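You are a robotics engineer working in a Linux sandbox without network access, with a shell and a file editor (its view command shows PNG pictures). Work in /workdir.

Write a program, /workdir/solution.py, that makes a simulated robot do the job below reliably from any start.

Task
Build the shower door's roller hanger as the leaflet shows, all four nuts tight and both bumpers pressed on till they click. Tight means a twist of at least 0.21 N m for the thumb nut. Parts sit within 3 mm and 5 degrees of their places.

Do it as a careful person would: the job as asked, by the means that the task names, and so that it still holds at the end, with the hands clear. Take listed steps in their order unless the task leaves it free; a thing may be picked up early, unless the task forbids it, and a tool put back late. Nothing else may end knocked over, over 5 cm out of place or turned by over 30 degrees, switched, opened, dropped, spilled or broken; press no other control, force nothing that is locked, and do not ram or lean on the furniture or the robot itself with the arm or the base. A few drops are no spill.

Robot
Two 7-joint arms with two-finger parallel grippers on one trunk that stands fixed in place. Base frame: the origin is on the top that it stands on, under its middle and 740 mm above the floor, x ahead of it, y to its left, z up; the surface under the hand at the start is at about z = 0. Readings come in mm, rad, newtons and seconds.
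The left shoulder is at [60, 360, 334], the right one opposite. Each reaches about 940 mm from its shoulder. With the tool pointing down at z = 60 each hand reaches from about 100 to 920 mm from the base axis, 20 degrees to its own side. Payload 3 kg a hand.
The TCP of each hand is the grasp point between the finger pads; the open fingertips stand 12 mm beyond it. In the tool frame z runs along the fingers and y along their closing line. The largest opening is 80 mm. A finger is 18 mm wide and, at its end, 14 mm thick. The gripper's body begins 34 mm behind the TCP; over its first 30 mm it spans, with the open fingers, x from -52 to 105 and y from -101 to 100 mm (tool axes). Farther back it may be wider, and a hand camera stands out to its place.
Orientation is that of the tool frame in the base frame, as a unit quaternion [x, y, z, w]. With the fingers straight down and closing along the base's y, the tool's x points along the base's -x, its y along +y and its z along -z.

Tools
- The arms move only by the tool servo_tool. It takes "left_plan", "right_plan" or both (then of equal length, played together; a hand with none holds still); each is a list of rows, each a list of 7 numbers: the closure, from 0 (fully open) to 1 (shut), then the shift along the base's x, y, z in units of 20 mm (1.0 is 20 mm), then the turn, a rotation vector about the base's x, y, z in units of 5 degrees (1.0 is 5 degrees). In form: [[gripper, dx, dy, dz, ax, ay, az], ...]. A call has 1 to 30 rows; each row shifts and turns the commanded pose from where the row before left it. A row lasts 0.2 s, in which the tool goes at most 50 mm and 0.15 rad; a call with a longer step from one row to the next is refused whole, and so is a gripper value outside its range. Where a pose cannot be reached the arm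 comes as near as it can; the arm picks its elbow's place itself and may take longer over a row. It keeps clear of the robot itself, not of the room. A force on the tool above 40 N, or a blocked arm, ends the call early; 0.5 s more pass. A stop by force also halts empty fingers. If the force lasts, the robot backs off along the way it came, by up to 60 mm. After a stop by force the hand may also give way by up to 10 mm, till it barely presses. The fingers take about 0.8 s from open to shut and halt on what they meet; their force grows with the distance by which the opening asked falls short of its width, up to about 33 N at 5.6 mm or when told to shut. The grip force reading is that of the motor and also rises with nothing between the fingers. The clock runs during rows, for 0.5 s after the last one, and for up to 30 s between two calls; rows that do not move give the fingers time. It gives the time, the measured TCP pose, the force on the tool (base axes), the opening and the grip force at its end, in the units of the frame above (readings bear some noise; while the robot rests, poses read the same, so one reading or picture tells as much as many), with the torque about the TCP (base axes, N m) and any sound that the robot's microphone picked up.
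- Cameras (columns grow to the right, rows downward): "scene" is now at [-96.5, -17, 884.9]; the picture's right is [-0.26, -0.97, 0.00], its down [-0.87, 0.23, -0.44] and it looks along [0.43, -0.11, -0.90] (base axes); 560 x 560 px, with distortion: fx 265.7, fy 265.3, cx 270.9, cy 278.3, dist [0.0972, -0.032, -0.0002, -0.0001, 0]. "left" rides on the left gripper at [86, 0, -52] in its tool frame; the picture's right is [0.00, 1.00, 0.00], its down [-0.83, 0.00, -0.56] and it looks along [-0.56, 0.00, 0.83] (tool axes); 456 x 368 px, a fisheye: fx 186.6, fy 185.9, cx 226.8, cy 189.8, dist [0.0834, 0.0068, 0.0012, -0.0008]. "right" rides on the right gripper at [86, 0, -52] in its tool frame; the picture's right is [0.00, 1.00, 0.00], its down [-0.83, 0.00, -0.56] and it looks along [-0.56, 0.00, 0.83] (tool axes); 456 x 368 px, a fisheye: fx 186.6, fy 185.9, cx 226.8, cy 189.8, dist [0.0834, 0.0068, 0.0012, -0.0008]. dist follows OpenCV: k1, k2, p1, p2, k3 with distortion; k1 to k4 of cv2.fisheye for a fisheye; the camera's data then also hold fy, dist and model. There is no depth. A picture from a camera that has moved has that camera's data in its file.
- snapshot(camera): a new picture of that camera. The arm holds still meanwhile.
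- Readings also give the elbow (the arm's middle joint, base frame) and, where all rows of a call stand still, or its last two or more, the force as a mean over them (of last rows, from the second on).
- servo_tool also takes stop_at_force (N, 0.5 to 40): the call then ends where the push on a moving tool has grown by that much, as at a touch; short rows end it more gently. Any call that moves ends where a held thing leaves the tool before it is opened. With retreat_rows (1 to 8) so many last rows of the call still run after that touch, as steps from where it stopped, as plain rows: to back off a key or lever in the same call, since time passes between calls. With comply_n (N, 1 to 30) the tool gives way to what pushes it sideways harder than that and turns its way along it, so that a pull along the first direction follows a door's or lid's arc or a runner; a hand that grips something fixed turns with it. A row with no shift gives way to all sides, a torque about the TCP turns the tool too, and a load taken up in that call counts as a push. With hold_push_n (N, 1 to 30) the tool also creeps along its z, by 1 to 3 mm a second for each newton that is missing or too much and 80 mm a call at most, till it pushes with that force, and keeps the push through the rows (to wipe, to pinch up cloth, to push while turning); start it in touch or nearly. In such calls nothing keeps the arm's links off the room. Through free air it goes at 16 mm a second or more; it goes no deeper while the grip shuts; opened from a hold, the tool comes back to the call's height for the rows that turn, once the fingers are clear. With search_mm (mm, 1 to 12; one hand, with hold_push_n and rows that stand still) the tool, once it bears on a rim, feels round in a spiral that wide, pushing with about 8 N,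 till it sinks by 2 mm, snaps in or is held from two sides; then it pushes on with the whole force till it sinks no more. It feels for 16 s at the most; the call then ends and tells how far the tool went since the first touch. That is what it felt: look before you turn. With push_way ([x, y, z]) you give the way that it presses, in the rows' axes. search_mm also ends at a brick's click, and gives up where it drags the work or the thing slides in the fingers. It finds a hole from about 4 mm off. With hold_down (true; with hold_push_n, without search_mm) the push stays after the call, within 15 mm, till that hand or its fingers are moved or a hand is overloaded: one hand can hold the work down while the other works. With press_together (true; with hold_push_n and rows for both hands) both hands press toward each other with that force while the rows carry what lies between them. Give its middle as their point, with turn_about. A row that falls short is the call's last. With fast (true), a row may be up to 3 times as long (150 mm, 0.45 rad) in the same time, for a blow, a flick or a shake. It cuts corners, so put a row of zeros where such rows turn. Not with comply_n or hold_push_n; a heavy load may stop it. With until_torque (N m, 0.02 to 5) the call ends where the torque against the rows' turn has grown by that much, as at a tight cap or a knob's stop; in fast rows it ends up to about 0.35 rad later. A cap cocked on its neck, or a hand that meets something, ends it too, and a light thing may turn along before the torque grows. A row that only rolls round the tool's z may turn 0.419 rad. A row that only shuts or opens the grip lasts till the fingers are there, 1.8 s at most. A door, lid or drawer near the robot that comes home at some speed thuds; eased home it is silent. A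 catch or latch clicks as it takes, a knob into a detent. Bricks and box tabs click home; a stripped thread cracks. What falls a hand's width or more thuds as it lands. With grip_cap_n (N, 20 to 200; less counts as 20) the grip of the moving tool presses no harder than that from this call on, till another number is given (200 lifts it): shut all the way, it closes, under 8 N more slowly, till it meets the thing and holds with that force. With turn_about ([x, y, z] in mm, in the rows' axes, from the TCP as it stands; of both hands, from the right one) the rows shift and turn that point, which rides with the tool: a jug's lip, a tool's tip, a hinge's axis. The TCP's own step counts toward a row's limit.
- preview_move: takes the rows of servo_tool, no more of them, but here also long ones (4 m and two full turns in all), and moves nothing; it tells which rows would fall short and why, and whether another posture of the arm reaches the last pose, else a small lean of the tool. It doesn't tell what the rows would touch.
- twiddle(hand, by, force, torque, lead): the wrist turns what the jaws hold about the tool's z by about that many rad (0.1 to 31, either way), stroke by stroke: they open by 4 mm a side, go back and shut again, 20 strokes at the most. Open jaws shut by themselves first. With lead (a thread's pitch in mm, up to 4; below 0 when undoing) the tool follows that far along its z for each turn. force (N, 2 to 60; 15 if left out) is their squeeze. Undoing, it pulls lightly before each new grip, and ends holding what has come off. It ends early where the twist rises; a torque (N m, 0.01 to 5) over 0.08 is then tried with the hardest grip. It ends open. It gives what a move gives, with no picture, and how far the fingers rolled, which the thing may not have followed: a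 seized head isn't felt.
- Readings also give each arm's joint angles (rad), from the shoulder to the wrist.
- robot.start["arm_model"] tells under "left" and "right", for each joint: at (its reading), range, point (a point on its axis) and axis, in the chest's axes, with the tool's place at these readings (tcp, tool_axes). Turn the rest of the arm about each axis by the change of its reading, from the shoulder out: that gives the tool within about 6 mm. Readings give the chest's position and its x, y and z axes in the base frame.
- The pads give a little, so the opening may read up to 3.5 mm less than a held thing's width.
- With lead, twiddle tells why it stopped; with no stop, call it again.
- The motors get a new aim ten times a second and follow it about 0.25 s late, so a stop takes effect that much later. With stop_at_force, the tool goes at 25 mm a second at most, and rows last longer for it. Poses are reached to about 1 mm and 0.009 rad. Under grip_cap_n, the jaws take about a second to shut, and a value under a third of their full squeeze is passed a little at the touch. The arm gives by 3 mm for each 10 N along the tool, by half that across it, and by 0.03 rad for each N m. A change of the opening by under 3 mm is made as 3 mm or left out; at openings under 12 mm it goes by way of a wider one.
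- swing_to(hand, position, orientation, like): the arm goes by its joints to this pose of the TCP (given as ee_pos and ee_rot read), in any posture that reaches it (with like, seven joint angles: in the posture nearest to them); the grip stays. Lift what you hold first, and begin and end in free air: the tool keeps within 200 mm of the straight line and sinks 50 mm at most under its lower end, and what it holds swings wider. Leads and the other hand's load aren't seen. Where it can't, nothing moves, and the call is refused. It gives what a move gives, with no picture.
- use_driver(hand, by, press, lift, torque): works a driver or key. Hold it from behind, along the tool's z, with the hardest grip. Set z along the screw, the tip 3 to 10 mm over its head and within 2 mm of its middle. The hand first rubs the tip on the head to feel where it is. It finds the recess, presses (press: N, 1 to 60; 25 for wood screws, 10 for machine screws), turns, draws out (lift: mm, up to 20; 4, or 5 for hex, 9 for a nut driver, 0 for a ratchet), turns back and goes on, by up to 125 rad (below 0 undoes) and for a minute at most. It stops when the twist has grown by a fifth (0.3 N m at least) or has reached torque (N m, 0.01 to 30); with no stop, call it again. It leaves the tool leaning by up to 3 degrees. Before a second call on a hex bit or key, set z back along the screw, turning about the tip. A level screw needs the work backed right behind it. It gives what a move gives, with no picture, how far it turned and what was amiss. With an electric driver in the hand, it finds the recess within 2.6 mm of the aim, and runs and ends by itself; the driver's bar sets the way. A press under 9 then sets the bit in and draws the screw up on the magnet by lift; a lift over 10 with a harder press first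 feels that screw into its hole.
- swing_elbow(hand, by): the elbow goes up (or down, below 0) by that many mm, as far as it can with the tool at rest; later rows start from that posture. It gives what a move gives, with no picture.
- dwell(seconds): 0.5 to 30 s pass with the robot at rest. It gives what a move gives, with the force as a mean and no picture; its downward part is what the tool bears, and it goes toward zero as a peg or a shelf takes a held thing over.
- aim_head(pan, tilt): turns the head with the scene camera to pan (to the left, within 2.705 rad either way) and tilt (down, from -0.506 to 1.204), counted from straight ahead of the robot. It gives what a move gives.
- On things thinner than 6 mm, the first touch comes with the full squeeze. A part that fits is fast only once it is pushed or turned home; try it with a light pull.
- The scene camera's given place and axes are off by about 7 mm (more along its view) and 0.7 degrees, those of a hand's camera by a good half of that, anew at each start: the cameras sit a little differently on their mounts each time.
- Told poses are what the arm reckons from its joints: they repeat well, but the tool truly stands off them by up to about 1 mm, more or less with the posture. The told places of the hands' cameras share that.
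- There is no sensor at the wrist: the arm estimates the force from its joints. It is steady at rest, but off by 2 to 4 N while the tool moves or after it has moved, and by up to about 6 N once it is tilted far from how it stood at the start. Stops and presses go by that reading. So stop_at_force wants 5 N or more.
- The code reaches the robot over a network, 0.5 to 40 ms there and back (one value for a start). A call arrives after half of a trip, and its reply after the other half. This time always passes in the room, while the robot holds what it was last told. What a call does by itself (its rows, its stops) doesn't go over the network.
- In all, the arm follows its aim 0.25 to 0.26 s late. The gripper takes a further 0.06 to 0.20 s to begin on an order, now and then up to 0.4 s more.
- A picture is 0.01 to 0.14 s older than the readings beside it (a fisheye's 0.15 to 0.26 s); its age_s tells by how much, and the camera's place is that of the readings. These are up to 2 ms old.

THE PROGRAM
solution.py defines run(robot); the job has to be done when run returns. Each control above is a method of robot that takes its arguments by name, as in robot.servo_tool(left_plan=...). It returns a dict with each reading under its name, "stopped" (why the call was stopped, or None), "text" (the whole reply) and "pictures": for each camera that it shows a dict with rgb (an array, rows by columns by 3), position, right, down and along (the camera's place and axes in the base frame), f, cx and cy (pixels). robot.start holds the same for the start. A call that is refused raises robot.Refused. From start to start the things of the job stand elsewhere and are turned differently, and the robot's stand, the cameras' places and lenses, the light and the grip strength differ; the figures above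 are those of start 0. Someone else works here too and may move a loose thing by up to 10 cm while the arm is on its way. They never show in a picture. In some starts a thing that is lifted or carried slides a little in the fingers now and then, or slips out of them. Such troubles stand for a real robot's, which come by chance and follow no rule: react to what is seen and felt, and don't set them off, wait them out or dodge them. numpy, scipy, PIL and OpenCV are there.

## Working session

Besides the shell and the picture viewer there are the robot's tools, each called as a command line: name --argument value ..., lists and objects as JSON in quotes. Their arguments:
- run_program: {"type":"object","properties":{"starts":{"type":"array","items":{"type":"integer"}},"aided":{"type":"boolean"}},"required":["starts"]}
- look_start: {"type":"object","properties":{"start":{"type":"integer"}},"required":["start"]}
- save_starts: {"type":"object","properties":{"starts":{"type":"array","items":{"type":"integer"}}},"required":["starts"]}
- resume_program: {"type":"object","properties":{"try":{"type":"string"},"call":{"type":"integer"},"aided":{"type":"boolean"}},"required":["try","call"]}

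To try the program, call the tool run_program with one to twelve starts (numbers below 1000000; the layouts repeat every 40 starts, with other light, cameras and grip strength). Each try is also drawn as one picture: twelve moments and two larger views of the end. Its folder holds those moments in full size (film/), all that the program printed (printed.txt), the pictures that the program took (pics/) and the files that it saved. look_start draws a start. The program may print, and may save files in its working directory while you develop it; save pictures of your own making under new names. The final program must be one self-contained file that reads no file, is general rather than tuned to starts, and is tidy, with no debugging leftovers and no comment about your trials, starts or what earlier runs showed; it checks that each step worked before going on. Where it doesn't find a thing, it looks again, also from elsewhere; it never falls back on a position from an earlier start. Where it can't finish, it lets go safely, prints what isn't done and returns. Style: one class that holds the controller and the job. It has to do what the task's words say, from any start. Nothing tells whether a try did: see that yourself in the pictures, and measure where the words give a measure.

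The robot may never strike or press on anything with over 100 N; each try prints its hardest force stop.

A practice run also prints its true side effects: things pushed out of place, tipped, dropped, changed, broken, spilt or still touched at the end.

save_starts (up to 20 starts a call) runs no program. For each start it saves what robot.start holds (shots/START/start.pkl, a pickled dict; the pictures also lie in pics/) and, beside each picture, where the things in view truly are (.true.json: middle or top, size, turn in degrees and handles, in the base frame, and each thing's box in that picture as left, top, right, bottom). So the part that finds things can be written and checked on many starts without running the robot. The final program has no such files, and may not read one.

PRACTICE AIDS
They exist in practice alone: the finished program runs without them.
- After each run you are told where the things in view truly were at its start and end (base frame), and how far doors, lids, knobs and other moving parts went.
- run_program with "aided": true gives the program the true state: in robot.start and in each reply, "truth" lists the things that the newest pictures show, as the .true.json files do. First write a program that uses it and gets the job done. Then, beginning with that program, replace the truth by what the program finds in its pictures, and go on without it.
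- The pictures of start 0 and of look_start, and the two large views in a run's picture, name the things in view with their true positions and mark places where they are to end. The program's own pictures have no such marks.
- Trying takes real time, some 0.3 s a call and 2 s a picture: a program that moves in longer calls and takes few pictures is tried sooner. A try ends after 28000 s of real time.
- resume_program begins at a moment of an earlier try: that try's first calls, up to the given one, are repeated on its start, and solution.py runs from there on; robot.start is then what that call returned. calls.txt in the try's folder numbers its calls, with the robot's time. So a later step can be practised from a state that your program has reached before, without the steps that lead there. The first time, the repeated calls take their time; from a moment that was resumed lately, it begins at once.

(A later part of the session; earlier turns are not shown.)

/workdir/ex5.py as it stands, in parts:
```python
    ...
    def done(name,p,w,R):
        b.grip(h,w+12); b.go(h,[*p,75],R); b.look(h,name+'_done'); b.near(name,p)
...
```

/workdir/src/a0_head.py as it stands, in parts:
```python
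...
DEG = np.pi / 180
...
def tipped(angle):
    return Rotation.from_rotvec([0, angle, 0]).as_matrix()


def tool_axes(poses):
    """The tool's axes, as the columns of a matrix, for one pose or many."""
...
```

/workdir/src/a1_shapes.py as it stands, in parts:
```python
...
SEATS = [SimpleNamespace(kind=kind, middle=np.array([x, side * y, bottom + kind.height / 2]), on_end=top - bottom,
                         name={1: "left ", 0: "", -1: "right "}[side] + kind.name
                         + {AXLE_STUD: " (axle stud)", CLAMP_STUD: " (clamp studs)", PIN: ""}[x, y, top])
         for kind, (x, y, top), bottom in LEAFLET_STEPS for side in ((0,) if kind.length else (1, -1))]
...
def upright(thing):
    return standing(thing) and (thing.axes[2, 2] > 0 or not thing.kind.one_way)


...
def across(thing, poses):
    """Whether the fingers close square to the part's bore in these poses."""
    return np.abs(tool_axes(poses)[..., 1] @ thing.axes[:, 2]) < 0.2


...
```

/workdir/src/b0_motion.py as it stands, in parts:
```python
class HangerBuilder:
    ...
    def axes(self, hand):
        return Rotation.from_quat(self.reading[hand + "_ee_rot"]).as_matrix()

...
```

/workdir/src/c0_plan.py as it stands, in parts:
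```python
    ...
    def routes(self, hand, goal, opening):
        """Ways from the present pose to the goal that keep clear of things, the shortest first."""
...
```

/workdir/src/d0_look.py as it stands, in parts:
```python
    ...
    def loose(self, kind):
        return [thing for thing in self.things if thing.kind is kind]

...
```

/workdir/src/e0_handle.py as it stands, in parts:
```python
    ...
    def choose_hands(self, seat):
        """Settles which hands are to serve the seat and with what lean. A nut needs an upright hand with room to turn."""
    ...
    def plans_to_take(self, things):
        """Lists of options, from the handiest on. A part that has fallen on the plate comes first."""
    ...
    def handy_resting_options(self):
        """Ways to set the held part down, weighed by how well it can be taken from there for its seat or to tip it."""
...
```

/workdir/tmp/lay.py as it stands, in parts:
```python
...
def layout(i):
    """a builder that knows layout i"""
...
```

```bash
cd /workdir && tail -n 32 src/e0_handle.py && cat src/f0_job.py src/y0_run.py src/z_debug.py
```

```text
        for _ in range(4):
            option = self.approach(self.handy_resting_options())
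            if option is None:
                break
            view = self.look(hand)
            view.blockers = np.vstack([view.blockers, spheres_of(self.carried())])
            self.update_map(view)
            if prism_distance(option.thing.place * [1, 1, 0], self.obstacles()).min() < 25 + kind.length / 2:
                continue
            self.move(hand, shifted(option.stops[1], 16 * UP), step=20)
            self.glide(hand, option.stops[1], step=3, stop_at_force=6)
            self.release(16)
            self.move(hand, backed(self.pose(hand), LOOK_BACK), step=15)
            self.lose(kind, option.thing.place)
            self.update_map(self.look(hand))
            return
        raise Mishap(f"there is no free spot for the {kind.name}")

    def release(self, wider):
        hand, self.held = self.held.hand, None
        self.grip(hand, self.opening(hand) + wider)

    def take(self, kind):
        """Gets a part into a hand as its seat needs it; first sets it down elsewhere, or tips it over, if need be."""
        for _ in range(6):
            if not self.held:
                self.pick(kind)
            if self.held.hand in self.seat_hands and self.held_tilt([self.seat_lean])[0] < 3 * DEG and not self.held.doubtful:
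                return
            self.set_down()
        raise Mishap(f"the {kind.name} cannot be taken upright")

    # ------------------------------------------------------------------ the job

    def over_seat(self, seat, pose):
        """The pose, corrected so that the held part is just where it is to sit."""
        goal = self.seated(seat)
        pose = np.array(pose)
        if seat.kind.length:
            pose[3] += wrap(yaw_of(goal) - pose[3], TAU / 2)
        pose[:3] = goal.place - tool_axes(pose) @ self.held.place
        return pose

    def face_seat(self, seat, hands):
        """Brings a hand over the seat and measures the plate from there; returns the option taken and the view."""
        for _ in range(3):
            option = self.approach([option for hand in hands for option in self.seat_options(hand, seat, self.seat_lean)])
            if option is None:
                raise Mishap(f"the hand does not get to the seat of the {seat.name}")
            view, expected = self.look(option.hand), self.seated(seat).place
            if self.held:
                self.check_hold(view)
            if not self.measure_plate(view):
                self.find_plate_again(option.hand)
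            elif np.linalg.norm(self.seated(seat).place - expected) < 8:
                return option, view
        raise Mishap("the hanger plate is not where it was seen")

    def lower(self, seat, pose):
        """Lowers the held part over its stud, feeling round a little if it lands on the stud's end."""
        hand, kind = self.held.hand, seat.kind
        entered = seat.on_end - 2.2 if kind is NUT else 5 if kind is BUMPER else 11
        last = 1.5 if kind.length else 0.5
        for along, aside in PROBES:
            aim = shifted(pose, turned(pose[3]) @ [along, aside, 0])
            self.glide(hand, shifted(aim, UP * (seat.on_end + 4)), step=15)
            self.settle(hand, shifted(aim, UP * (seat.on_end + 4)))
            self.glide(hand, shifted(aim, last * UP), step=3, stop_at_force=6)
            self.note("lower", seat.name, along, aside, self.pose(hand)[2] - pose[2], seat.on_end)
            if self.pose(hand)[2] - pose[2] < entered:
                if kind is not NUT and self.pose(hand)[2] - pose[2] > last + 1.5:
                    self.glide(hand, shifted(aim, last * UP), step=1.5, stop_at_force=10)
                return aim
        self.held.doubtful = True
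        raise Mishap(f"the {seat.name} does not go on")

    def push(self, hand, pose, force):
        """Pushes down toward this pose till the force has grown by so much; tells whether something clicked."""
        reply = self.glide(hand, shifted(pose, -force / 2.5 * UP), step=1.5, stop_at_force=force)
        self.note("push", force, self.pose(hand)[2] - pose[2], reply.get("heard"))
        return any(sound in reply["text"] for sound in ("snap", "click"))

    def press_home(self, hand, seat, pose):
        """Presses the bumper on in the grip and then, if it has not clicked, with the shut fingertips on its top."""
        if self.push(hand, pose, 25):
            return
        on_top = by_fingertips(np.r_[self.seated(seat).place + UP * BUMPER.height / 2, pose[3:]])
        self.grip(hand, BUMPER.width + 10)
        self.move(hand, shifted(pose, UP * (seat.on_end + 22)), shifted(on_top, UP * (seat.on_end + 6)), step=15)
        self.grip(hand, 0)
        if not self.push(hand, on_top, 34) and self.pose(hand)[2] - on_top[2] > 1:
            raise Mishap(f"the {seat.name} did not click")

    def turning_range(self, hand, pose, seat):
        """The widest span of yaws, round this pose's, through which the hand can turn over the seat."""
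        steps = np.arange(-28, 29)
        poses = pose + np.outer(0.2 * steps, [0, 0, 0, 1, 0])
        costs = self.costs(hand, poses[:, None], NUT.width + 8, self.obstacles(around=self.seated(seat)), daring=5.0)
        blocked = steps[np.isinf(costs) | (np.abs(poses[:, 3] - self.easy_yaw(hand, pose)) > 2.75)]
        low, high = blocked[blocked < 0].max(initial=-29) + 1, blocked[blocked > 0].min(initial=29) - 1
        if high - low < 4:
            raise Mishap(f"there is no room to turn the {seat.name}")
        return pose[3] + 0.2 * low, pose[3] + 0.2 * high

    def roll(self, hand, start, end):
        """Turns the tool about its own axis as from one pose to the other, and returns how far it turned."""
        before = self.pose(hand)[3]
        count = max(1, int(np.ceil(abs(end[3] - start[3]) / 0.4)))
        self.play(hand, self.rows_through(hand, np.linspace(start, end, count + 1)[1:], start))
        return abs(self.pose(hand)[3] - before)

    def screw_down(self, hand, seat, pose):
        """Turns the nut clockwise in long strokes, following its thread, till it stands the twist that makes it tight."""
        low, high = self.turning_range(hand, pose, seat)
        start, turn = self.pose(hand)[2], 0.0
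        due = max(start - pose[2], 0) / PITCH * TAU + 4

        def at(yaw, turn):
            return np.r_[pose[:2], max(start - turn * PITCH / TAU, pose[2]), yaw, pose[4]]

        for _ in range(80):
            if self.opening(hand) < NUT.width - 5:
                break
            yaw = self.pose(hand)[3]
            stroke = min(max(due - turn, 2), max(yaw - low, 0))
            turn += self.roll(hand, at(yaw, turn), at(yaw - stroke, turn + stroke))
            self.note("stroke", stroke, turn, due, self.pose(hand)[:3] - pose[:3], self.reading[hand + "_wrist_force"])
            self.grip(hand, NUT.width + 8)
            if turn > due - 0.2:
                yaw = np.clip(self.pose(hand)[3], min(low + 1.2, high), max(high - 0.5, low + 0.6))
                self.roll(hand, self.pose(hand), at(yaw, turn))
                reply = self.call("twiddle", hand=hand, by=0.6, force=60, torque=TIGHT, lead=PITCH)
                self.note("twiddle", reply["stopped"], reply.get("fingers rolled"), reply.get("strokes"))
                self.set_opening(hand, self.opening(hand))
                if "torque asked" in (reply["stopped"] or ""):
                    return
                if turn > due + 20 or self.opening(hand) < NUT.width - 5:
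                    break
            self.roll(hand, self.pose(hand), at(min(high, low + max(due - turn, 2)), turn))
            self.grip(hand, 0)
        raise Mishap(f"the {seat.name} does not tighten")

    def height_on_stud(self, seat, view):
        """How far above its seat the view shows the part on its stud, or None if it shows no such part there."""
        part = self.seated(seat)
        offsets = np.mgrid[-0.8:0.9:0.8, -0.8:0.9:0.8, -1:seat.on_end + 1:0.5].reshape(3, -1).T
        scores = edge_match(view, seat.kind, part.place + offsets, part.axes) - 0.002 * offsets[:, 2]
        part.place = part.place + offsets[scores.argmax()]
        tint = tinted(colours_at(view, skin(part)), seat.kind).mean()
        self.note("on stud", seat.name, scores.max(), offsets[scores.argmax()], tint)
        return offsets[scores.argmax(), 2] if scores.max() > 0.3 and tint > 0.4 else None

    def fasten(self, seat, pose):
        """Takes the held part, which is on its stud, all the way home, lets go of it and makes sure that it sits there."""
        hand, self.held = self.held.hand, None
        if seat.kind is NUT:
            self.screw_down(hand, seat, pose)
        elif seat.kind is BUMPER:
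            self.press_home(hand, seat, pose)
        if 3 < self.opening(hand) < seat.kind.width + 5:
            self.grip(hand, seat.kind.width + 9)
        self.move(hand, shifted(self.pose(hand), UP * (TRAVEL_Z - self.pose(hand)[2])), step=20)
        view = self.look(hand)
        self.measure_plate(view)
        height = self.height_on_stud(seat, view)
        if height is None or height > SEEN_SEATED:
            raise Mishap(f"the {seat.name} is not seen in its seat")

    def resume(self, seat):
        """After a mishap the part may be on its stud already: finishes it if so, and tells whether it was."""
        for _ in range(2):
            option, view = self.face_seat(seat, self.seat_hands)
            height, part = self.height_on_stud(seat, view), self.seated(seat)
            if height is None:
                continue
            if height > SEEN_SEATED or seat.kind in (NUT, BUMPER):
                pose = self.grip_poses(option.hand, part, option.stops[1, 3:4], [self.seat_lean])[0]
                part.place = part.place + UP * height
                self.seize(option.hand, part, shifted(pose, UP * height))
                if seat.kind not in (NUT, BUMPER):
                    self.glide(option.hand, shifted(pose, UP), step=1.5, stop_at_force=10)
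                self.fasten(seat, pose)
            return True
        self.begun = None
        self.lose(seat.kind, self.seated(seat).place)
        return False

    def mount(self, seat):
        self.choose_hands(seat)
        if self.begun is seat and not self.held and self.resume(seat):
            return
        self.take(seat.kind)
        option, _ = self.face_seat(seat, [self.held.hand])
        self.begun = seat
        self.fasten(seat, self.lower(seat, self.over_seat(seat, option.stops[1])))

    def recover(self):
        """After a mishap: opens the fingers that carry nothing and lifts the hands clear."""
        for hand in HANDS:
            if not (self.held and self.held.hand == hand) and self.opening(hand) < 60:
                self.grip(hand, self.opening(hand) + 10)
            if self.pose(hand)[2] < TRAVEL_Z - 5:
                self.lift(hand)

    def persist(self, step, *arguments):
        """Tries a step, and again after each mishap as long as that seems safe."""
        for hand in HANDS:
            self.visited[hand].clear()
        for attempt in range(10):
            try:
                if attempt:
                    self.recover()
                return step(*arguments)
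            except (Mishap, self.robot.Refused) as mishap:
                print(f"Trouble: {mishap}.")
                if self.knocks > 4:
                    break
        raise Mishap("a step failed again and again")

    def withdraw(self):
        """Puts down what a hand still holds and takes both hands out of the way."""
        if self.held:
            hand = self.held.hand
            try:
                self.set_down()
            except Mishap:
                if self.held:
                    self.glide(hand, self.pose(hand) * [1, 1, 0, 1, 1], step=5, stop_at_force=6)
                    self.release(12)
        self.recover()
        for hand in HANDS:
            self.park(hand)

    def build(self):
        try:
            for hand in HANDS:
                self.move(hand, raised(self.pose(hand), LEAFLET.top + 70))
            self.get_bearings()
            self.choose_park_poses()
            for hand in HANDS:
                self.persist(self.calibrate, hand)
                self.persist(self.survey, hand, self.plate[:3], self.all_found, 260, True)
            self.note_stands()
            for seat in SEATS:
                self.persist(self.mount, seat)
                self.done.append(seat)
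            print("The roller hanger is built.")
        except (Mishap, self.robot.Refused) as mishap:
            print(f"Giving up: {mishap}. Not done: " + ", ".join(seat.name for seat in SEATS[len(self.done):]) + ".")
        if self.park_poses:
            try:
                self.withdraw()
            except (Mishap, self.robot.Refused) as mishap:
                print(f"The hands are not out of the way: {mishap}.")

    def note(self, *words):
        pass


def run(robot):
    HangerBuilder(robot).build()


import pickle,time,traceback,sys
np.set_printoptions(suppress=True,linewidth=200,precision=2)
NAMES={'axle bush':'bush','door roller':'roller','thick washer':'washer','thumb nut':'nut','pane sleeve':'sleeve','end bumper':'bumper','gasket strip':'gasket','clamp bar':'clamp bar'}
CAP=1750
class Spy:
    def __init__(s,robot,log): s.r=robot; s.start=robot.start; s.Refused=robot.Refused; s.log=log; s.n=0; s.prev=0; s.last=None; s.t=0
    def __getattr__(s,name):
        def f(**k):
            s.n+=1
            if s.t>CAP: raise TimeoutError('cap')
            try: r=getattr(s.r,name)(**k)
            except s.Refused as e: s.log('REFUSED',name,str(e)[:200]); raise
            s.t=r.get('t',s.t)
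            if name=='preview_move':
                s.prev+=1
                if 'fall short' in r['text']: s.log('  preview',list(k)[0][:5],r['text'][:170].replace('\n',' '))
            elif name=='snapshot': s.last=r
            else:
                if name=='swing_to': s.log('swing',k['hand'])
                if r.get('stopped') and not('until_torque' in k or 'stop_at_force' in k and 'as was asked' in r['stopped']): s.log('STOPPED',name,r['stopped'][:100],'t',r['t'],*([r[h+k] for h in HANDS for k in ('_ee_pos','_wrist_force','_elbow')] if name!='twiddle' else []))
                if 'heard' in r['text']: s.log('SOUND',[l for l in r['text'].split('\n') if 'heard' in l])
            return r
        return f
class Debug(HangerBuilder):
    def __init__(s,robot):
        s.f=open('log.txt','w'); s.k=0; super().__init__(Spy(robot,s.note))
    def note(s,*w):
        print('%.0f #%d'%(s.reading['t'],s.robot.n),*[round(float(x),2) if isinstance(x,(float,np.floating)) else x for x in w],file=s.f,flush=True)
    def look(s,c):
        v=super().look(c); r=s.robot.last; s.k+=1; who=sys._getframe(1).f_code.co_name; v.k=s.k; v.truth=r.get('truth') or []
        flat=lambda t:None if t is None else {k:(x.name if k=='kind' else x) for k,x in vars(t).items()}
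        pickle.dump(dict(pictures={c:r['pictures'][c]},truth=v.truth,reading={k:x for k,x in s.reading.items() if k.startswith(c) or k=='t'},err=s.camera_error[c],table=v.table,plate=s.plate,leaflet=s.leaflet,held=flat(s.held),done=len(s.done),who=who,astray=set(s.astray),stands=s.stands,things=[flat(t) for t in s.things]),open('v%03d_%s.pkl'%(s.k,who),'wb'))
        if s.held and v.truth:
            C=s.carried(); T=[t for t in v.truth if NAMES.get(t['name'])==C.kind.name]
            if T: t=min(T,key=lambda t:np.linalg.norm(t['centre']-C.place)); s.note('  v%d'%s.k,who,'in hand: truth-belief (tool)',(t['centre']-C.place)@s.axes(c),'tilt',t['tilt'])
        return v
    def update_map(s,v):
        t0=time.process_time(); super().update_map(v)
        s.note('  v%d map'%v.k,v.place.round(),' '.join('%s%d'%(k.name[:3],len(s.loose(k))) for k in KINDS),'cpu',time.process_time()-t0)
    def calibrate(s,h): super().calibrate(h); s.note('cal',h,s.camera_error[h],s.plate)
    def seize(s,h,t,p):
        s.note('seize',h,t.kind.name,t.place,'axis',t.axes[:,2],'score',getattr(t,'score',0),'yaw/lean',p[3:]/DEG); super().seize(h,t,p); s.note('  width',s.opening(h),s.held.place)
    def drag(s,h,t,a,b): s.note('drag',h,t.kind.name,a,b); super().drag(h,t,a,b)
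    def choose_hands(s,seat): super().choose_hands(seat); (len(s.seat_hands)<2 or s.seat_lean) and s.note('  hands',s.seat_hands,s.seat_lean/DEG)
    def set_down(s): s.note('set_down'); super().set_down()
    def mount(s,seat):
        s.note('=====',seat.name)
        try: super().mount(seat)
        except Mishap as e: s.note('MISHAP',e); raise
def run(robot):
    b=Debug(robot)
    try: b.build()
    except TimeoutError: print('CAP at',SEATS[len(b.done)].name)
    except Exception: print(traceback.format_exc()[-600:]); b.note(traceback.format_exc())
    print('t',b.reading['t'],'calls',b.robot.n,'previews',b.robot.prev,'looks',b.k,'cpu',round(time.process_time()))
```

```bash
cd /workdir && cat tmp/lay.py tmp/ed.py && cat tmp/views.py && cat src/a2_vision.py
```

```text
from views import *
import json
def truth(i):
    th={}
    for c in ['scene','left','right']:
        for t in json.load(open(f'/workdir/shots/{i}/pics/000_{c}.true.json'))['things']: th[(t['name'],tuple(t['centre']))]=t
    return list(th.values())
def as_thing(t):
    k=KIND[NAMES[t['name']]]
    axes=turned(t['yaw']*DEG)@(k.on_side if t['tilt']>45 else np.eye(3))
    return SimpleNamespace(kind=k,place=np.array(t['centre'],float),axes=axes,sure_of_ends=1,distance=100,score=1)
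def layout(i):
    """a builder that knows layout i"""
    b=HangerBuilder(SimpleNamespace(start=pickle.load(open(f'/workdir/shots/{i}/start.pkl','rb'))))
    T=truth(i); b.get_bearings()
    b.things=[as_thing(t) for t in T if t['name'] in NAMES]; b.note_stands(); b.choose_park_poses()
    for h in HANDS:
        q=b.posture(h,b.park_poses[h][None])[0][0]
        b.reading.update({h+'_ee_pos':b.park_poses[h][:3],h+'_ee_rot':Rotation.from_matrix(tool_axes(b.park_poses[h])).as_quat(),h+'_joint angles':q})
    return b
import glob
def rep(old,new,count=1):
    fs=[f for f in sorted(glob.glob('/workdir/src/*.py')) if old in open(f).read()]
    assert len(fs)==1,(len(fs),old[:80]); s=open(fs[0]).read(); assert count==0 or s.count(old)==count,(s.count(old),old[:80])
    open(fs[0],'w').write(s.replace(old,new))
def func(name,new):
    """replace a whole def (method or function), with its decorator"""
    import re
    hit=[]
    for f in sorted(glob.glob('/workdir/src/[a-y]*.py')):
        s=open(f).read(); m=re.search(r'^(( *)@staticmethod\n)?( *)def '+name+r'\(',s,re.M)
        if m: hit.append((f,s,m))
    assert len(hit)==1,(name,len(hit)); f,s,m=hit[0]; ind=len(m.group(3))
    lines=s[m.end():].split('\n'); n=1
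    while n<len(lines) and (not lines[n].strip() or len(lines[n])-len(lines[n].lstrip())>ind): n+=1
    while not lines[n-1].strip(): n-=1
    rest='\n'.join(lines[n:])
    open(f,'w').write(s[:m.start()]+(new.strip('\n')+'\n'+rest if new.strip() else rest.lstrip('\n')))
import sys,pickle,glob,os,time; sys.path.insert(0,'/workdir/tmp')
os.system('cd /workdir; cat src/[a-y]*.py > tmp/mod.py')
from mod import *
np.set_printoptions(suppress=True,linewidth=170,precision=2)
NAMES={'axle bush':'bush','door roller':'roller','thick washer':'washer','thumb nut':'nut','pane sleeve':'sleeve','end bumper':'bumper','gasket strip':'gasket','clamp bar':'clamp bar'}
KIND={k.name:k for k in KINDS}
def state(f):
    """builder in the state of this saved view, and the view"""
    d=pickle.load(open(f,'rb')); (c,p),=d['pictures'].items(); n=int(f.split('start')[-1].split('/')[0])%40
    b=HangerBuilder(SimpleNamespace(start=pickle.load(open(f'/workdir/shots/{n}/start.pkl','rb'))))
    b.reading.update(d['reading']); b.camera_error[c]=d['err']; b.table_colour[c]=d['table']; b.plate=d['plate']; b.leaflet=d['leaflet']
    un=lambda t:None if t is None else SimpleNamespace(**{**t,'kind':KIND[t['kind']]})
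    b.held=un(d['held']); b.things=[un(t) for t in d['things']]; b.done=SEATS[:d['done']]; b.astray=set(d['astray']); b.stands=d.get('stands',[])
    v=b.view_of(c,p); v.rgb=p['rgb']; v.truth=d['truth']; v.t=d['reading']['t']; v.who=d['who']
    return b,v
def crop(v,centre,things=(),half=60,scale=3,text=''):
    u=project(v,np.array(centre,float)); im=np.ascontiguousarray(v.rgb)
    M=np.array([[scale,0,scale*(half-u[0])],[0,scale,scale*(half-u[1])]]); im=cv2.warpAffine(im,M,(2*half*scale,)*2,flags=cv2.INTER_CUBIC)
    for t,col in zip(things,[(255,0,0),(0,255,0),(0,128,255),(255,255,0)]*9):
        P,_,F=contour(t.kind,t.place[None],t.axes,v.place)
        for p in project(v,P[0][F[0]]): cv2.circle(im,tuple(int(round(x)) for x in M@np.r_[p,1]),1,col,-1)
    cv2.putText(im,text,(3,14),0,0.45,(255,255,0),1); return im
def sheet(ims,out,cols=5):
    from PIL import Image
    ims=list(ims)+[0*ims[0]]*(-len(ims)%cols); Image.fromarray(np.vstack([np.hstack(ims[i:i+cols]) for i in range(0,len(ims),cols)])).save(out)
# ---------------------------------------------------------------------- pictures

def make_view(picture, blockers):
    """A picture made ready for measuring. Blockers are spheres (x, y, z, radius) that hide what is behind them."""
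    axes = Rotation.from_matrix(np.column_stack([picture[key] for key in ("right", "down", "along")])).as_matrix()
    log = np.log(cv2.GaussianBlur(np.asarray(picture["rgb"], np.float32), (0, 0), 0.7) + 8)
    colour = log @ np.float32([[1 / 3, 1, 1], [1 / 3, 0, -1], [1 / 3, -1, 0]])
    gx, gy = (cv2.Sobel(colour, cv2.CV_32F, *order) / 8 for order in ((1, 0), (0, 1)))
    strongest = cv2.dilate((gx * gx + gy * gy).sum(-1), np.ones((3, 3), np.uint8))
    edges = np.dstack([(gx * gx - gy * gy).sum(-1), 2 * (gx * gy).sum(-1)]) / (strongest[..., None] + 0.03 ** 2)
    place = np.array(picture["position"], float)
    return SimpleNamespace(told_place=place, told_axes=axes, place=place, axes=axes, blockers=blockers,
                           fisheye=picture.get("model") == "fisheye", dist=np.array(picture.get("dist", np.zeros(5))),
                           focus=np.array([picture["f"], picture.get("fy", picture["f"])]),
                           middle=np.array([picture["cx"], picture["cy"]]), colour=colour, edges=edges)


def remounted(view, error):
    """The view with its camera shifted (mm) and turned (0.01 rad) in its own axes."""
    return SimpleNamespace(**{**vars(view), "place": view.told_place + view.told_axes @ error[:3],
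                              "axes": view.told_axes @ Rotation.from_rotvec(error[3:6] / 100).as_matrix()})


def project(view, points):
    x, y, z = np.moveaxis((np.asarray(points, float) - view.place) @ view.axes, -1, 0)
    k = view.dist
    if view.fisheye:
        radius = np.maximum(np.hypot(x, y), 1e-9)
        angle = np.arctan2(radius, z)
        scale = angle * np.polyval([*k[3::-1], 1], angle ** 2) / radius
        u, v = x * scale, y * scale
    else:
        x, y = x / np.maximum(z, 1), y / np.maximum(z, 1)
        square = x * x + y * y
        scale = np.polyval([k[4], k[1], k[0], 1], np.minimum(square, 2.5))
        u = x * scale + 2 * k[2] * x * y + k[3] * (square + 2 * x * x)
        v = y * scale + 2 * k[3] * x * y + k[2] * (square + 2 * y * y)
    return np.stack([u, v], -1) * view.focus + view.middle


def sample(image, pixels, how=cv2.INTER_LINEAR):
    count = pixels[..., 0].size
    flat = np.resize(pixels.astype(np.float32), (count // 1000 + 1, 1000, 2))
    return cv2.remap(image, flat, None, how).reshape(-1, image.shape[2])[:count].reshape(*pixels.shape[:-1], -1)


def in_sight(view, points):
    pixels, size = project(view, points), np.array(view.colour.shape[1::-1])
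    framed = np.all((pixels > 5) & (pixels < size - 6), -1)
    if view.fisheye:
        framed &= np.linalg.norm(pixels - size / 2, axis=-1) < size[0] / 2 - 12
    rays, centres = points - view.place, view.blockers[:, :3] - view.place
    along = unit(rays) @ centres.T
    struck = (np.sum(centres ** 2, -1) - along ** 2 < view.blockers[:, 3] ** 2) & (along > 0)
    return framed & ~np.any(struck & (along < np.linalg.norm(rays, axis=-1, keepdims=True)), -1)


def contour(kind, places, axes, eye):
    """For each place of such a part: points on its edges, their directions and which of them face the eye."""
    local_eye = (eye - places) @ axes
    to_eye = local_eye[:, None] - kind.points
    facing = (kind.ends * unit(to_eye)[..., 2] > 0.2) | (np.sum(kind.sides * to_eye, -1) > 0)
    aside = unit(np.cross(local_eye, UP))[:, None]
    flanks = aside * kind.flanks[:, :1] + UP * kind.flanks[:, 1:]
    points = np.concatenate([np.broadcast_to(kind.points, to_eye.shape), flanks], 1)
    tangents = np.vstack([kind.tangents, np.tile(UP, (len(kind.flanks), 1))])
    from_side = np.abs(unit(local_eye)[:, 2:]) < 0.9
    return (places[:, None] + points @ axes.T, tangents @ axes.T,
            np.hstack([facing, np.repeat(from_side, len(kind.flanks), 1)]))


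def edge_match(view, kind, places, axes):
    """From 0 to 1: how well the picture's edges follow those of such a part, at each of these places."""
    points, tangents, facing = contour(kind, places, axes, view.place)
    pixels = project(view, points)
    u, v = np.moveaxis(unit(project(view, points + 0.2 * tangents) - pixels), -1, 0)
    agreement = np.sum(sample(view.edges, pixels) * np.stack([v * v - u * u, -2 * u * v], -1), -1)
    return np.sum(agreement * facing, 1) / facing.sum(1)


def plate_outline(plate, eye):
    """The outline of the plate (x, y, z, yaw) as the eye sees it, and its outward normals."""
    points, normals = (rows @ turned(plate[3]).T for rows in rim(PLATE.half, PLATE.corner, 5))
    near = np.sum((eye - points - plate[:3]) * normals, 1) > 0
    return points + plate[:3] + UP * np.where(near, PLATE.under, PLATE.top)[:, None], normals


def dark_borders(view, points, outward, reach):
    """Near each point: the pixel where it turns from dark to light outward, the border's normal and whether there is one."""
    pixels = project(view, points)
    normals = unit(project(view, points + 0.2 * np.cross(UP, outward)) - pixels)[:, ::-1] * [1, -1]
    normals *= np.sign(np.sum((project(view, points + 0.2 * outward) - pixels) * normals, -1, keepdims=True))
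    steps = np.arange(-reach - 0.75, reach + 0.76, 0.25)
    light = sample(view.colour, pixels[:, None] + steps[:, None] * normals[:, None], cv2.INTER_CUBIC)[..., 0]
    light = np.exp(light - light.max(1, keepdims=True))
    rise = light[:, 4:] - light[:, :-4]
    best = rise[:, 1:-1].argmax(1) + 1
    before, peak, after = (rise[np.arange(len(best)), best + step] for step in (-1, 0, 1))
    offset = steps[2:-2][best] + 0.125 * np.clip((after - before) / np.maximum(2 * peak - before - after, 1e-6), -2, 2)
    found = (peak >= np.maximum(np.maximum(before, after), 0.08)) & (light.min(1) < 0.6) & in_sight(view, points)
    return pixels + offset[:, None] * normals, normals, found


def fit_plate(views, plate, error, reaches, calibrate=False):
    """The plate's pose that fits its outline in these views, or None, and the camera's error: its shift, its turn and
    how far its blur moves a border. The error is fitted too if asked for."""
    first = np.r_[plate[:2], 0, plate[3], error]
    spread = np.r_[50, 50, 0.01 if calibrate else 0.5, 1, [3, 3, 8, 0.7, 0.7, 0.7, 0.5] if calibrate else [1e-3] * 7]

    def outlines(guess):
        mounted = [remounted(view, guess[4:]) for view in views]
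        return [(view, *plate_outline(guess[:4], view.place)) for view in mounted]

    def misses(guess):
        return np.concatenate([np.sum((project(view, points) - pixels) * normals, 1)[found] + guess[10]
                               for (view, points, _), (pixels, normals, found) in zip(outlines(guess), borders)])

    best = first
    for reach in reaches:
        borders = [dark_borders(*outline, reach) for outline in outlines(best)]
        best = least_squares(lambda guess: np.r_[misses(guess), 0.5 * (guess - first) / spread], best, f_scale=0.4,
                             loss="cauchy" if reach < 4 else "soft_l1", x_scale=np.minimum(spread, 1)).x
    sides = np.vstack([rim(PLATE.half, PLATE.corner, 5)[1][found] for _, _, found in borders])[np.abs(misses(best)) < 0.7]
    fits = np.sum(np.abs(sides[:, 0]) > 0.7) >= 20 * len(views) and np.sum(np.abs(sides[:, 1]) > 0.7) >= 6 * len(views)
    return (best[:4], best[4:]) if fits else (None, error)


def top_view(view, centre, reach, step, height):
    """A square grid of points on a level plane, and their colours."""
    x, y = np.mgrid[-reach:reach + 1:step, -reach:reach + 1:step]
    points = np.stack([x + centre[0], y + centre[1], np.full(x.shape, float(height))], -1)
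    return points, sample(view.colour, project(view, points))


def best_pattern(points, feature, boxes, yaws):
    """Where weighted boxes (x, y, half sizes, weight) gather the most of a top view's feature: score and (x, y, yaw)."""
    step = points[1, 0, 0] - points[0, 0, 0]
    reach = int(max(np.hypot(abs(box[0]) + box[2], abs(box[1]) + box[3]) for box in boxes) / step) + 1
    grid = np.moveaxis(np.mgrid[-reach:reach + 1, -reach:reach + 1], 0, -1) * step
    best = (-np.inf, None)
    for yaw in yaws:
        local = grid @ turned(yaw)[:2, :2]
        covers = [np.clip((box[2:4] - np.abs(local - box[:2])) / step + 0.5, 0, 1).prod(-1) for box in boxes]
        kernel = sum(box[4] * cover / cover.sum() for box, cover in zip(boxes, covers))
        scores = cv2.filter2D(feature.astype(np.float32), -1, kernel, borderType=cv2.BORDER_CONSTANT)
        if scores.max() > best[0]:
            best = (scores.max(), np.r_[points.reshape(-1, 3)[scores.argmax(), :2], yaw])
    return best


def home_in(view, kind, place, axes, slides, span, spin=UP, angles=(0.0,)):
    """Slides a part (by up to span, along the given directions) and turns it till its edges match the picture best."""
    step = 1.3 * np.linalg.norm(place - view.place) / view.focus[0]
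    count, angles = int(np.ceil(span / step)), np.array(angles)
    angle_step = np.ptp(angles) / max(len(angles) - 1, 1)
    for _ in range(4):
        places = place + np.indices([2 * count + 1] * len(slides)).reshape(len(slides), -1).T @ slides * step
        places -= count * step * np.sum(slides, 0)
        turns = Rotation.from_rotvec(angles[:, None] * spin).as_matrix() @ axes
        scores = np.array([edge_match(view, kind, places, turn) for turn in turns])
        best_turn, best_place = np.unravel_index(scores.argmax(), scores.shape)
        place, axes = places[best_place], turns[best_turn]
        step, count, angle_step = step / 2.5, 2, angle_step / 2.5
        angles = np.unique(np.arange(-2, 3) * angle_step)
    return SimpleNamespace(kind=kind, place=place, axes=axes, score=scores.max())


def tinted(colours, kind):
    return np.all((colours > kind.tint[0]) & (colours < kind.tint[1]), -1)


def bare(colours):
    """Which of these colours are the table's own, lit or in shadow."""
    return np.all(np.abs(colours - [-0.15, 0.04, 0.01]) < [0.5, 0.11, 0.05], -1)


def colours_at(view, points):
    return sample(view.colour, project(view, points)) - view.table


def skin(thing):
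    """Points on the part's upper side."""
    kind = thing.kind
    if kind.length:
        return thing.place + rim((60, 10), 0, 10)[0] @ thing.axes.T + UP * kind.height / 2
    if standing(thing):
        return thing.place + circle((kind.width / 2 + kind.hole) / 2)[0] + UP * kind.height / 2
    return thing.place + np.outer(np.linspace(-0.3, 0.3, 5), thing.axes[:, 2] * kind.height) + UP * kind.width / 2


def hole_depth(view, thing):
    """How much darker the hole in the end that faces the camera is than its border, and how squarely that end faces."""
    kind = thing.kind
    facing = thing.axes[:, 2] @ unit(view.place - thing.place)
    holes = thing.place + np.array([[x, 0, np.sign(facing) * kind.height / 2] for x in kind.holes_at]) @ thing.axes.T
    middle, border = (colours_at(view, holes[:, None] + circle(radius)[0] @ thing.axes.T)[..., 0]
                      for radius in (kind.hole / 3, kind.hole + 2.5))
    return np.max(np.median(border, 1) - np.median(middle, 1)), facing


def blobs(view, kind, centre, reach, height):
    """Places (x, y, yaw) on this level where a patch of the part's colour and size stands out."""
    points, colours = top_view(view, centre, int(reach + kind.length / 2) // 2 * 2 + 30, 2, height)
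    like = tinted(colours - view.table, kind).astype(np.float32)
    if kind.length:
        boxes = [(0, 0, 70, 16, 1.0), (0, 23, 70, 5, -0.35), (0, -23, 70, 5, -0.35), (77, 0, 5, 16, -0.15), (-77, 0, 5, 16, -0.15)]
        score, place = best_pattern(points[::2, ::2], like[::2, ::2], boxes, np.arange(0, 180, 4) * DEG)
        return [place] if score > 0.5 else []
    distance = 2 * np.hypot(*np.mgrid[-22:23, -22:23])
    inner, outer = distance < kind.radius, np.abs(distance - kind.radius - 10) < 4
    scores = cv2.filter2D(like, -1, inner / inner.sum() - outer / outer.sum())
    scores = cv2.GaussianBlur(scores, (0, 0), 1.2)
    peaks = (scores > 0.3) & (scores == cv2.dilate(scores, np.ones((9, 9), np.uint8)))
    return [np.r_[point[:2], 0] for point in points[peaks]]
```

```bash
cd /workdir/tmp && cat > smoke.py <<'EOF'
from lay import *
import sys
for i in map(int,sys.argv[1:]):
    b=layout(i); print('== layout',i,'plate',b.plate, 'yaw',b.plate[3]/DEG)
    for seat in SEATS:
        t0=time.process_time()
        try: b.choose_hands(seat)
        except Mishap as e: print('  ',seat.name,e); continue
        t1=time.process_time()
        things=b.loose(seat.kind)
        opt=None
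        for n,plan in enumerate(b.plans_to_take(things)):
            if plan: opt=min(plan,key=lambda o:o.cost); break
        t2=time.process_time()
        if opt is None: print('  ',seat.name,'NO PLAN',[t.place for t in things]); b.done.append(seat); continue
        r=next(b.routes(opt.hand,opt.stops[0],opt.opening),None)
        print('  %-28s'%seat.name,b.seat_hands,round(b.seat_lean/DEG),'plan',n,opt.hand,opt.thing.place,(opt.stops[1,3:]/DEG).round(),'cost %.1f'%opt.cost,'route',None if r is None else len(r),'cpu %.1f %.1f %.1f'%(t1-t0,t2-t1,time.process_time()-t2))
        b.things=[t for t in b.things if t is not opt.thing]
        if n>3 and opt.opening:
            th=opt.thing; ax=tool_axes(opt.stops[1]); axes=ax.T@th.axes
            b.held=SimpleNamespace(kind=th.kind,hand=opt.hand,place=(th.place-opt.stops[1,:3])@ax*[1,0,1],least=0,doubtful=False,axes=tipped(np.arctan2(axes[0,2],axes[2,2])) if across(th,opt.stops[1]) else axes)
            x,y=np.mgrid[120:500:40,-400:401:40]; b.bare_spots=set(zip(x.ravel()*1.,y.ravel()*1.,0.*x.ravel()))
            b.reading[opt.hand+'_gripper_width']=th.kind.width
            t3=time.process_time(); o=b.handy_resting_options(); 
            if o:
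                k=min(o,key=lambda o:o.cost); print('        rest',len(o),k.thing.place,'upright',upright(k.thing),(k.stops[1,3:]/DEG).round(),'cost %.1f cpu %.1f'%(k.cost,time.process_time()-t3))
            else: print('        NO REST')
            b.held=None
        b.done.append(seat)
EOF
python3 smoke.py 22 12 26 2>&1 | cut -c1-200
```

```text
== layout 22 plate [196.    16.     0.    -0.79] yaw -45.0
  left bush (axle stud)        ['left', 'right'] 0 plan 3 right [182. 165.  10.] [84.  0.] cost 0.8 route 3 cpu 0.0 0.1 0.0
  right bush (axle stud)       ['left', 'right'] 0 plan 3 left [612. 268.  10.] [26.  0.] cost 1.1 route 3 cpu 0.0 0.0 0.0
  left roller (axle stud)      ['left', 'right'] 0 plan 3 right [323. 138.   8.] [73.  0.] cost 0.8 route 3 cpu 0.0 0.1 0.0
  right roller (axle stud)     ['left', 'right'] 0 plan 3 right [505. 149.   8.] [67.  0.] cost 0.8 route 3 cpu 0.0 0.0 0.0
  left washer (axle stud)      ['left', 'right'] 0 plan 3 left [438.  52.  21.] [-52.   0.] cost 2.0 route 3 cpu 0.0 0.1 0.0
  right washer (axle stud)     ['left', 'right'] 0 plan 3 left [402.   4.  21.] [-37.   0.] cost 1.9 route 3 cpu 0.0 0.0 0.0
  left nut (axle stud)         ['left', 'right'] 0 plan 3 right [288. -76.   6.] [-24.   0.] cost 2.7 route 3 cpu 0.0 0.1 0.0
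  right nut (axle stud)        ['left', 'right'] 0 plan 3 left [-112.   60.    6.] [-30.   0.] cost 6.1 route 5 cpu 0.0 0.1 0.4
  gasket (clamp studs)         ['left', 'right'] 0 plan 3 left [  98. -182.   14.] [-130.    0.] cost 4.3 route 3 cpu 0.0 0.0 0.0
  left sleeve (clamp studs)    ['left', 'right'] 0 plan 3 left [454. 331.   5.] [80.  0.] cost 1.8 route 3 cpu 0.0 0.1 0.0
  right sleeve (clamp studs)   ['left', 'right'] 0 plan 4 right [271. 365.   5.] [129. -25.] cost 1.8 route 3 cpu 0.0 0.3 0.0
        rest 6 [360.   160.     5.16] upright True [ 90. -24.] cost 1.7 cpu 0.5
  clamp bar (clamp studs)      ['left', 'right'] 0 plan 3 left [ 152. -227.   15.] [-130.    0.] cost 6.9 route 4 cpu 0.0 0.0 0.1
  left nut (clamp studs)       ['left', 'right'] 0 plan 4 right [-12. -95.   6.] [213.  42.] cost 8.7 route None cpu 0.0 0.5 0.5
        rest 6 [360. 160.   6.] upright True [60. 42.] cost 1.7 cpu 0.5
  right nut (clamp studs)      ['right'] 0 plan 4 right [   6. -188.    6.] [47. 42.] cost 9.4 route 3 cpu 0.0 0.2 0.0
        rest 6 [360. 120.   6.] upright True [60. 42.] cost 1.9 cpu 0.4
  left bumper                  ['right'] 0 plan 5 left [ 11. 142.   9.] [-314.  -25.] cost 15.0 route None cpu 0.0 2.8 0.6
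        rest 6 [360.   160.    13.27] upright True [60. 50.] cost 2.9 cpu 0.4
  right bumper                 ['right'] -12 plan 5 left [  29. -141.    9.] [ 1. 30.] cost 28.3 route 3 cpu 0.1 1.5 0.0
        rest 7 [400.   120.     9.02] upright False [0. 6.] cost 33.6 cpu 0.3
== layout 12 plate [276.  36.   0.   0.] yaw 0.0
  left bush (axle stud)        ['left', 'right'] 0 plan 3 left [485. 454.  10.] [88.  0.] cost 1.0 route 3 cpu 0.0 0.1 0.0
  right bush (axle stud)       ['left', 'right'] 0 plan 3 right [446. 283.  10.] [109.   0.] cost 2.0 route 5 cpu 0.0 0.0 0.1
  left roller (axle stud)      ['left', 'right'] 0 plan 3 left [441. 374.   8.] [-14.   0.] cost 2.1 route 3 cpu 0.0 0.1 0.0
  right roller (axle stud)     ['left', 'right'] 0 plan 3 left [161. -81.   8.] [-3.  0.] cost 3.0 route 3 cpu 0.0 0.0 0.0
  left washer (axle stud)      ['left', 'right'] 0 plan 3 right [362. 262.  21.] [-19.   0.] cost 1.3 route 5 cpu 0.0 0.1 0.1
  right washer (axle stud)     ['left', 'right'] 0 plan 3 right [336. 316.  21.] [41.  0.] cost 2.1 route 5 cpu 0.0 0.0 0.1
  left nut (axle stud)         ['left', 'right'] 0 plan 3 left [ 432. -302.    6.] [2. 0.] cost 1.3 route 5 cpu 0.0 0.1 0.1
  right nut (axle stud)        ['left', 'right'] 0 plan 4 left [ 259. -366.    6.] [35. 30.] cost 2.4 route 4 cpu 0.0 0.7 0.1
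        rest 6 [440. 400.   6.] upright True [-0. 30.] cost 3.1 cpu 0.3
  gasket (clamp studs)         ['right'] 0 plan 3 right [ 343. -189.   14.] [-68.   0.] cost 3.5 route 3 cpu 0.0 0.0 0.0
  left sleeve (clamp studs)    ['left', 'right'] 0 plan 4 right [228. 280.   5.] [152. -12.] cost 2.1 route 5 cpu 0.0 0.5 0.1
        rest 6 [ 480. -400.    5.] upright True [ 60. -12.] cost 2.6 cpu 0.3
  right sleeve (clamp studs)   ['left', 'right'] 0 plan 4 right [253. 400.   5.] [-29.  30.] cost 3.1 route 5 cpu 0.0 0.2 0.1
        rest 6 [ 440. -400.    5.] upright True [-60.  30.] cost 3.1 cpu 0.3
  clamp bar (clamp studs)      ['right'] 0 plan 3 right [ 408. -163.   15.] [-68.   0.] cost 2.9 route 3 cpu 0.0 0.0 0.0
  left nut (clamp studs)       ['left', 'right'] 0 plan 4 left [93.  2.  6.] [ 9. 50.] cost 6.9 route 3 cpu 0.0 0.5 0.0
        rest 6 [480. 400.   6.] upright True [60. 50.] cost 3.3 cpu 0.4
  right nut (clamp studs)      ['left', 'right'] 0 plan 5 right [  42. -250.    6.] [81. 55.] cost 21.0 route None cpu 0.0 1.6 0.5
        rest 6 [ 480.  -400.     7.2] upright True [-90.  50.] cost 2.9 cpu 0.5
  left bumper                  ['right'] 0 plan 4 left [ 260. -260.    9.] [47. 42.] cost 2.9 route 4 cpu 0.0 0.1 0.1
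        rest 6 [360.   160.    13.35] upright True [-120.  -32.] cost 7.8 cpu 0.4
  right bumper                 ['left', 'right'] 0 plan 4 left [ 247. -106.    9.] [-86.  42.] cost 4.6 route None cpu 0.0 0.0 0.5
        rest 6 [480.   400.    13.35] upright True [-60. -32.] cost 4.8 cpu 0.5
== layout 26 plate [ 304. -260.    0.    0.] yaw 0.0
  left bush (axle stud)        ['left', 'right'] 0 plan 3 left [424.  54.  10.] [17.  0.] cost 1.2 route 3 cpu 0.0 0.1 0.0
  right bush (axle stud)       ['left'] 0 plan 3 left [365.  43.  10.] [25.  0.] cost 1.2 route 3 cpu 0.0 0.0 0.0
  left roller (axle stud)      ['left', 'right'] 0 plan 3 left [561.  28.   8.] [-51.   0.] cost 1.2 route 3 cpu 0.0 0.1 0.0
  right roller (axle stud)     ['left'] 0 plan 3 left [184.  18.   8.] [-42.   0.] cost 2.8 route 3 cpu 0.0 0.0 0.0
  left washer (axle stud)      ['left', 'right'] 0 plan 3 right [386. -71.  21.] [-41.   0.] cost 1.2 route 3 cpu 0.0 0.1 0.0
  right washer (axle stud)     ['left'] 0 plan 3 left [352. -22.  21.] [-86.   0.] cost 1.3 route 3 cpu 0.0 0.0 0.0
  left nut (axle stud)         ['left', 'right'] 0 plan 3 right [ 461. -229.    6.] [-25.   0.] cost 1.1 route 3 cpu 0.0 0.1 0.0
  right nut (axle stud)        ['left'] 0 plan 4 right [ 284. -550.    6.] [-38.  30.] cost 2.1 route 3 cpu 0.0 0.4 0.0
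        rest 6 [280.  80.   6.] upright True [ 0. 30.] cost 4.2 cpu 0.2
  gasket (clamp studs)         ['left'] 0 plan 4 right [ 401. -556.   14.] [-80.  15.] cost 1.5 route 3 cpu 0.0 0.0 0.0
        rest 8 [480.    80.     3.22] upright True [60. 14.] cost 2.8 cpu 0.2
  left sleeve (clamp studs)    ['left'] 0 plan 3 left [254. -14.   5.] [-60.   0.] cost 1.3 route 3 cpu 0.0 0.0 0.0
  right sleeve (clamp studs)   ['left'] 0 plan 4 left [  89. -231.    5.] [-117.  -32.] cost 8.2 route 3 cpu 0.0 0.2 0.0
        rest 6 [480. 400.   5.] upright True [-60. -32.] cost 4.7 cpu 0.3
  clamp bar (clamp studs)      ['left'] 0 plan 4 right [ 470. -544.   15.] [-80.  30.] cost 2.1 route 3 cpu 0.0 0.0 0.0
        rest 7 [360. 160.   3.] upright True [60. 30.] cost 4.1 cpu 0.2
  left nut (clamp studs)       ['left'] 0 plan 5 left [ 176. -294.    6.] [-112.  -32.] cost 11.1 route 3 cpu 0.0 1.5 0.0
        rest 6 [480. 400.   6.] upright True [-60. -32.] cost 4.7 cpu 0.3
   right nut (clamp studs) NO PLAN []
  left bumper                  ['left'] 0 plan 4 right [ 198. -544.    9.] [18. 50.] cost 3.5 route 3 cpu 0.0 0.1 0.0
        rest 6 [240.   -40.    12.54] upright True [150. -32.] cost 5.4 cpu 0.4
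  right bumper                 ['left'] 15 plan 5 left [ 342. -401.    9.] [-102.  -25.] cost 26.0 route 5 cpu 0.1 1.5 0.1
        rest 7 [480.   400.     9.04] upright False [-60. -16.] cost 33.7 cpu 0.3
```

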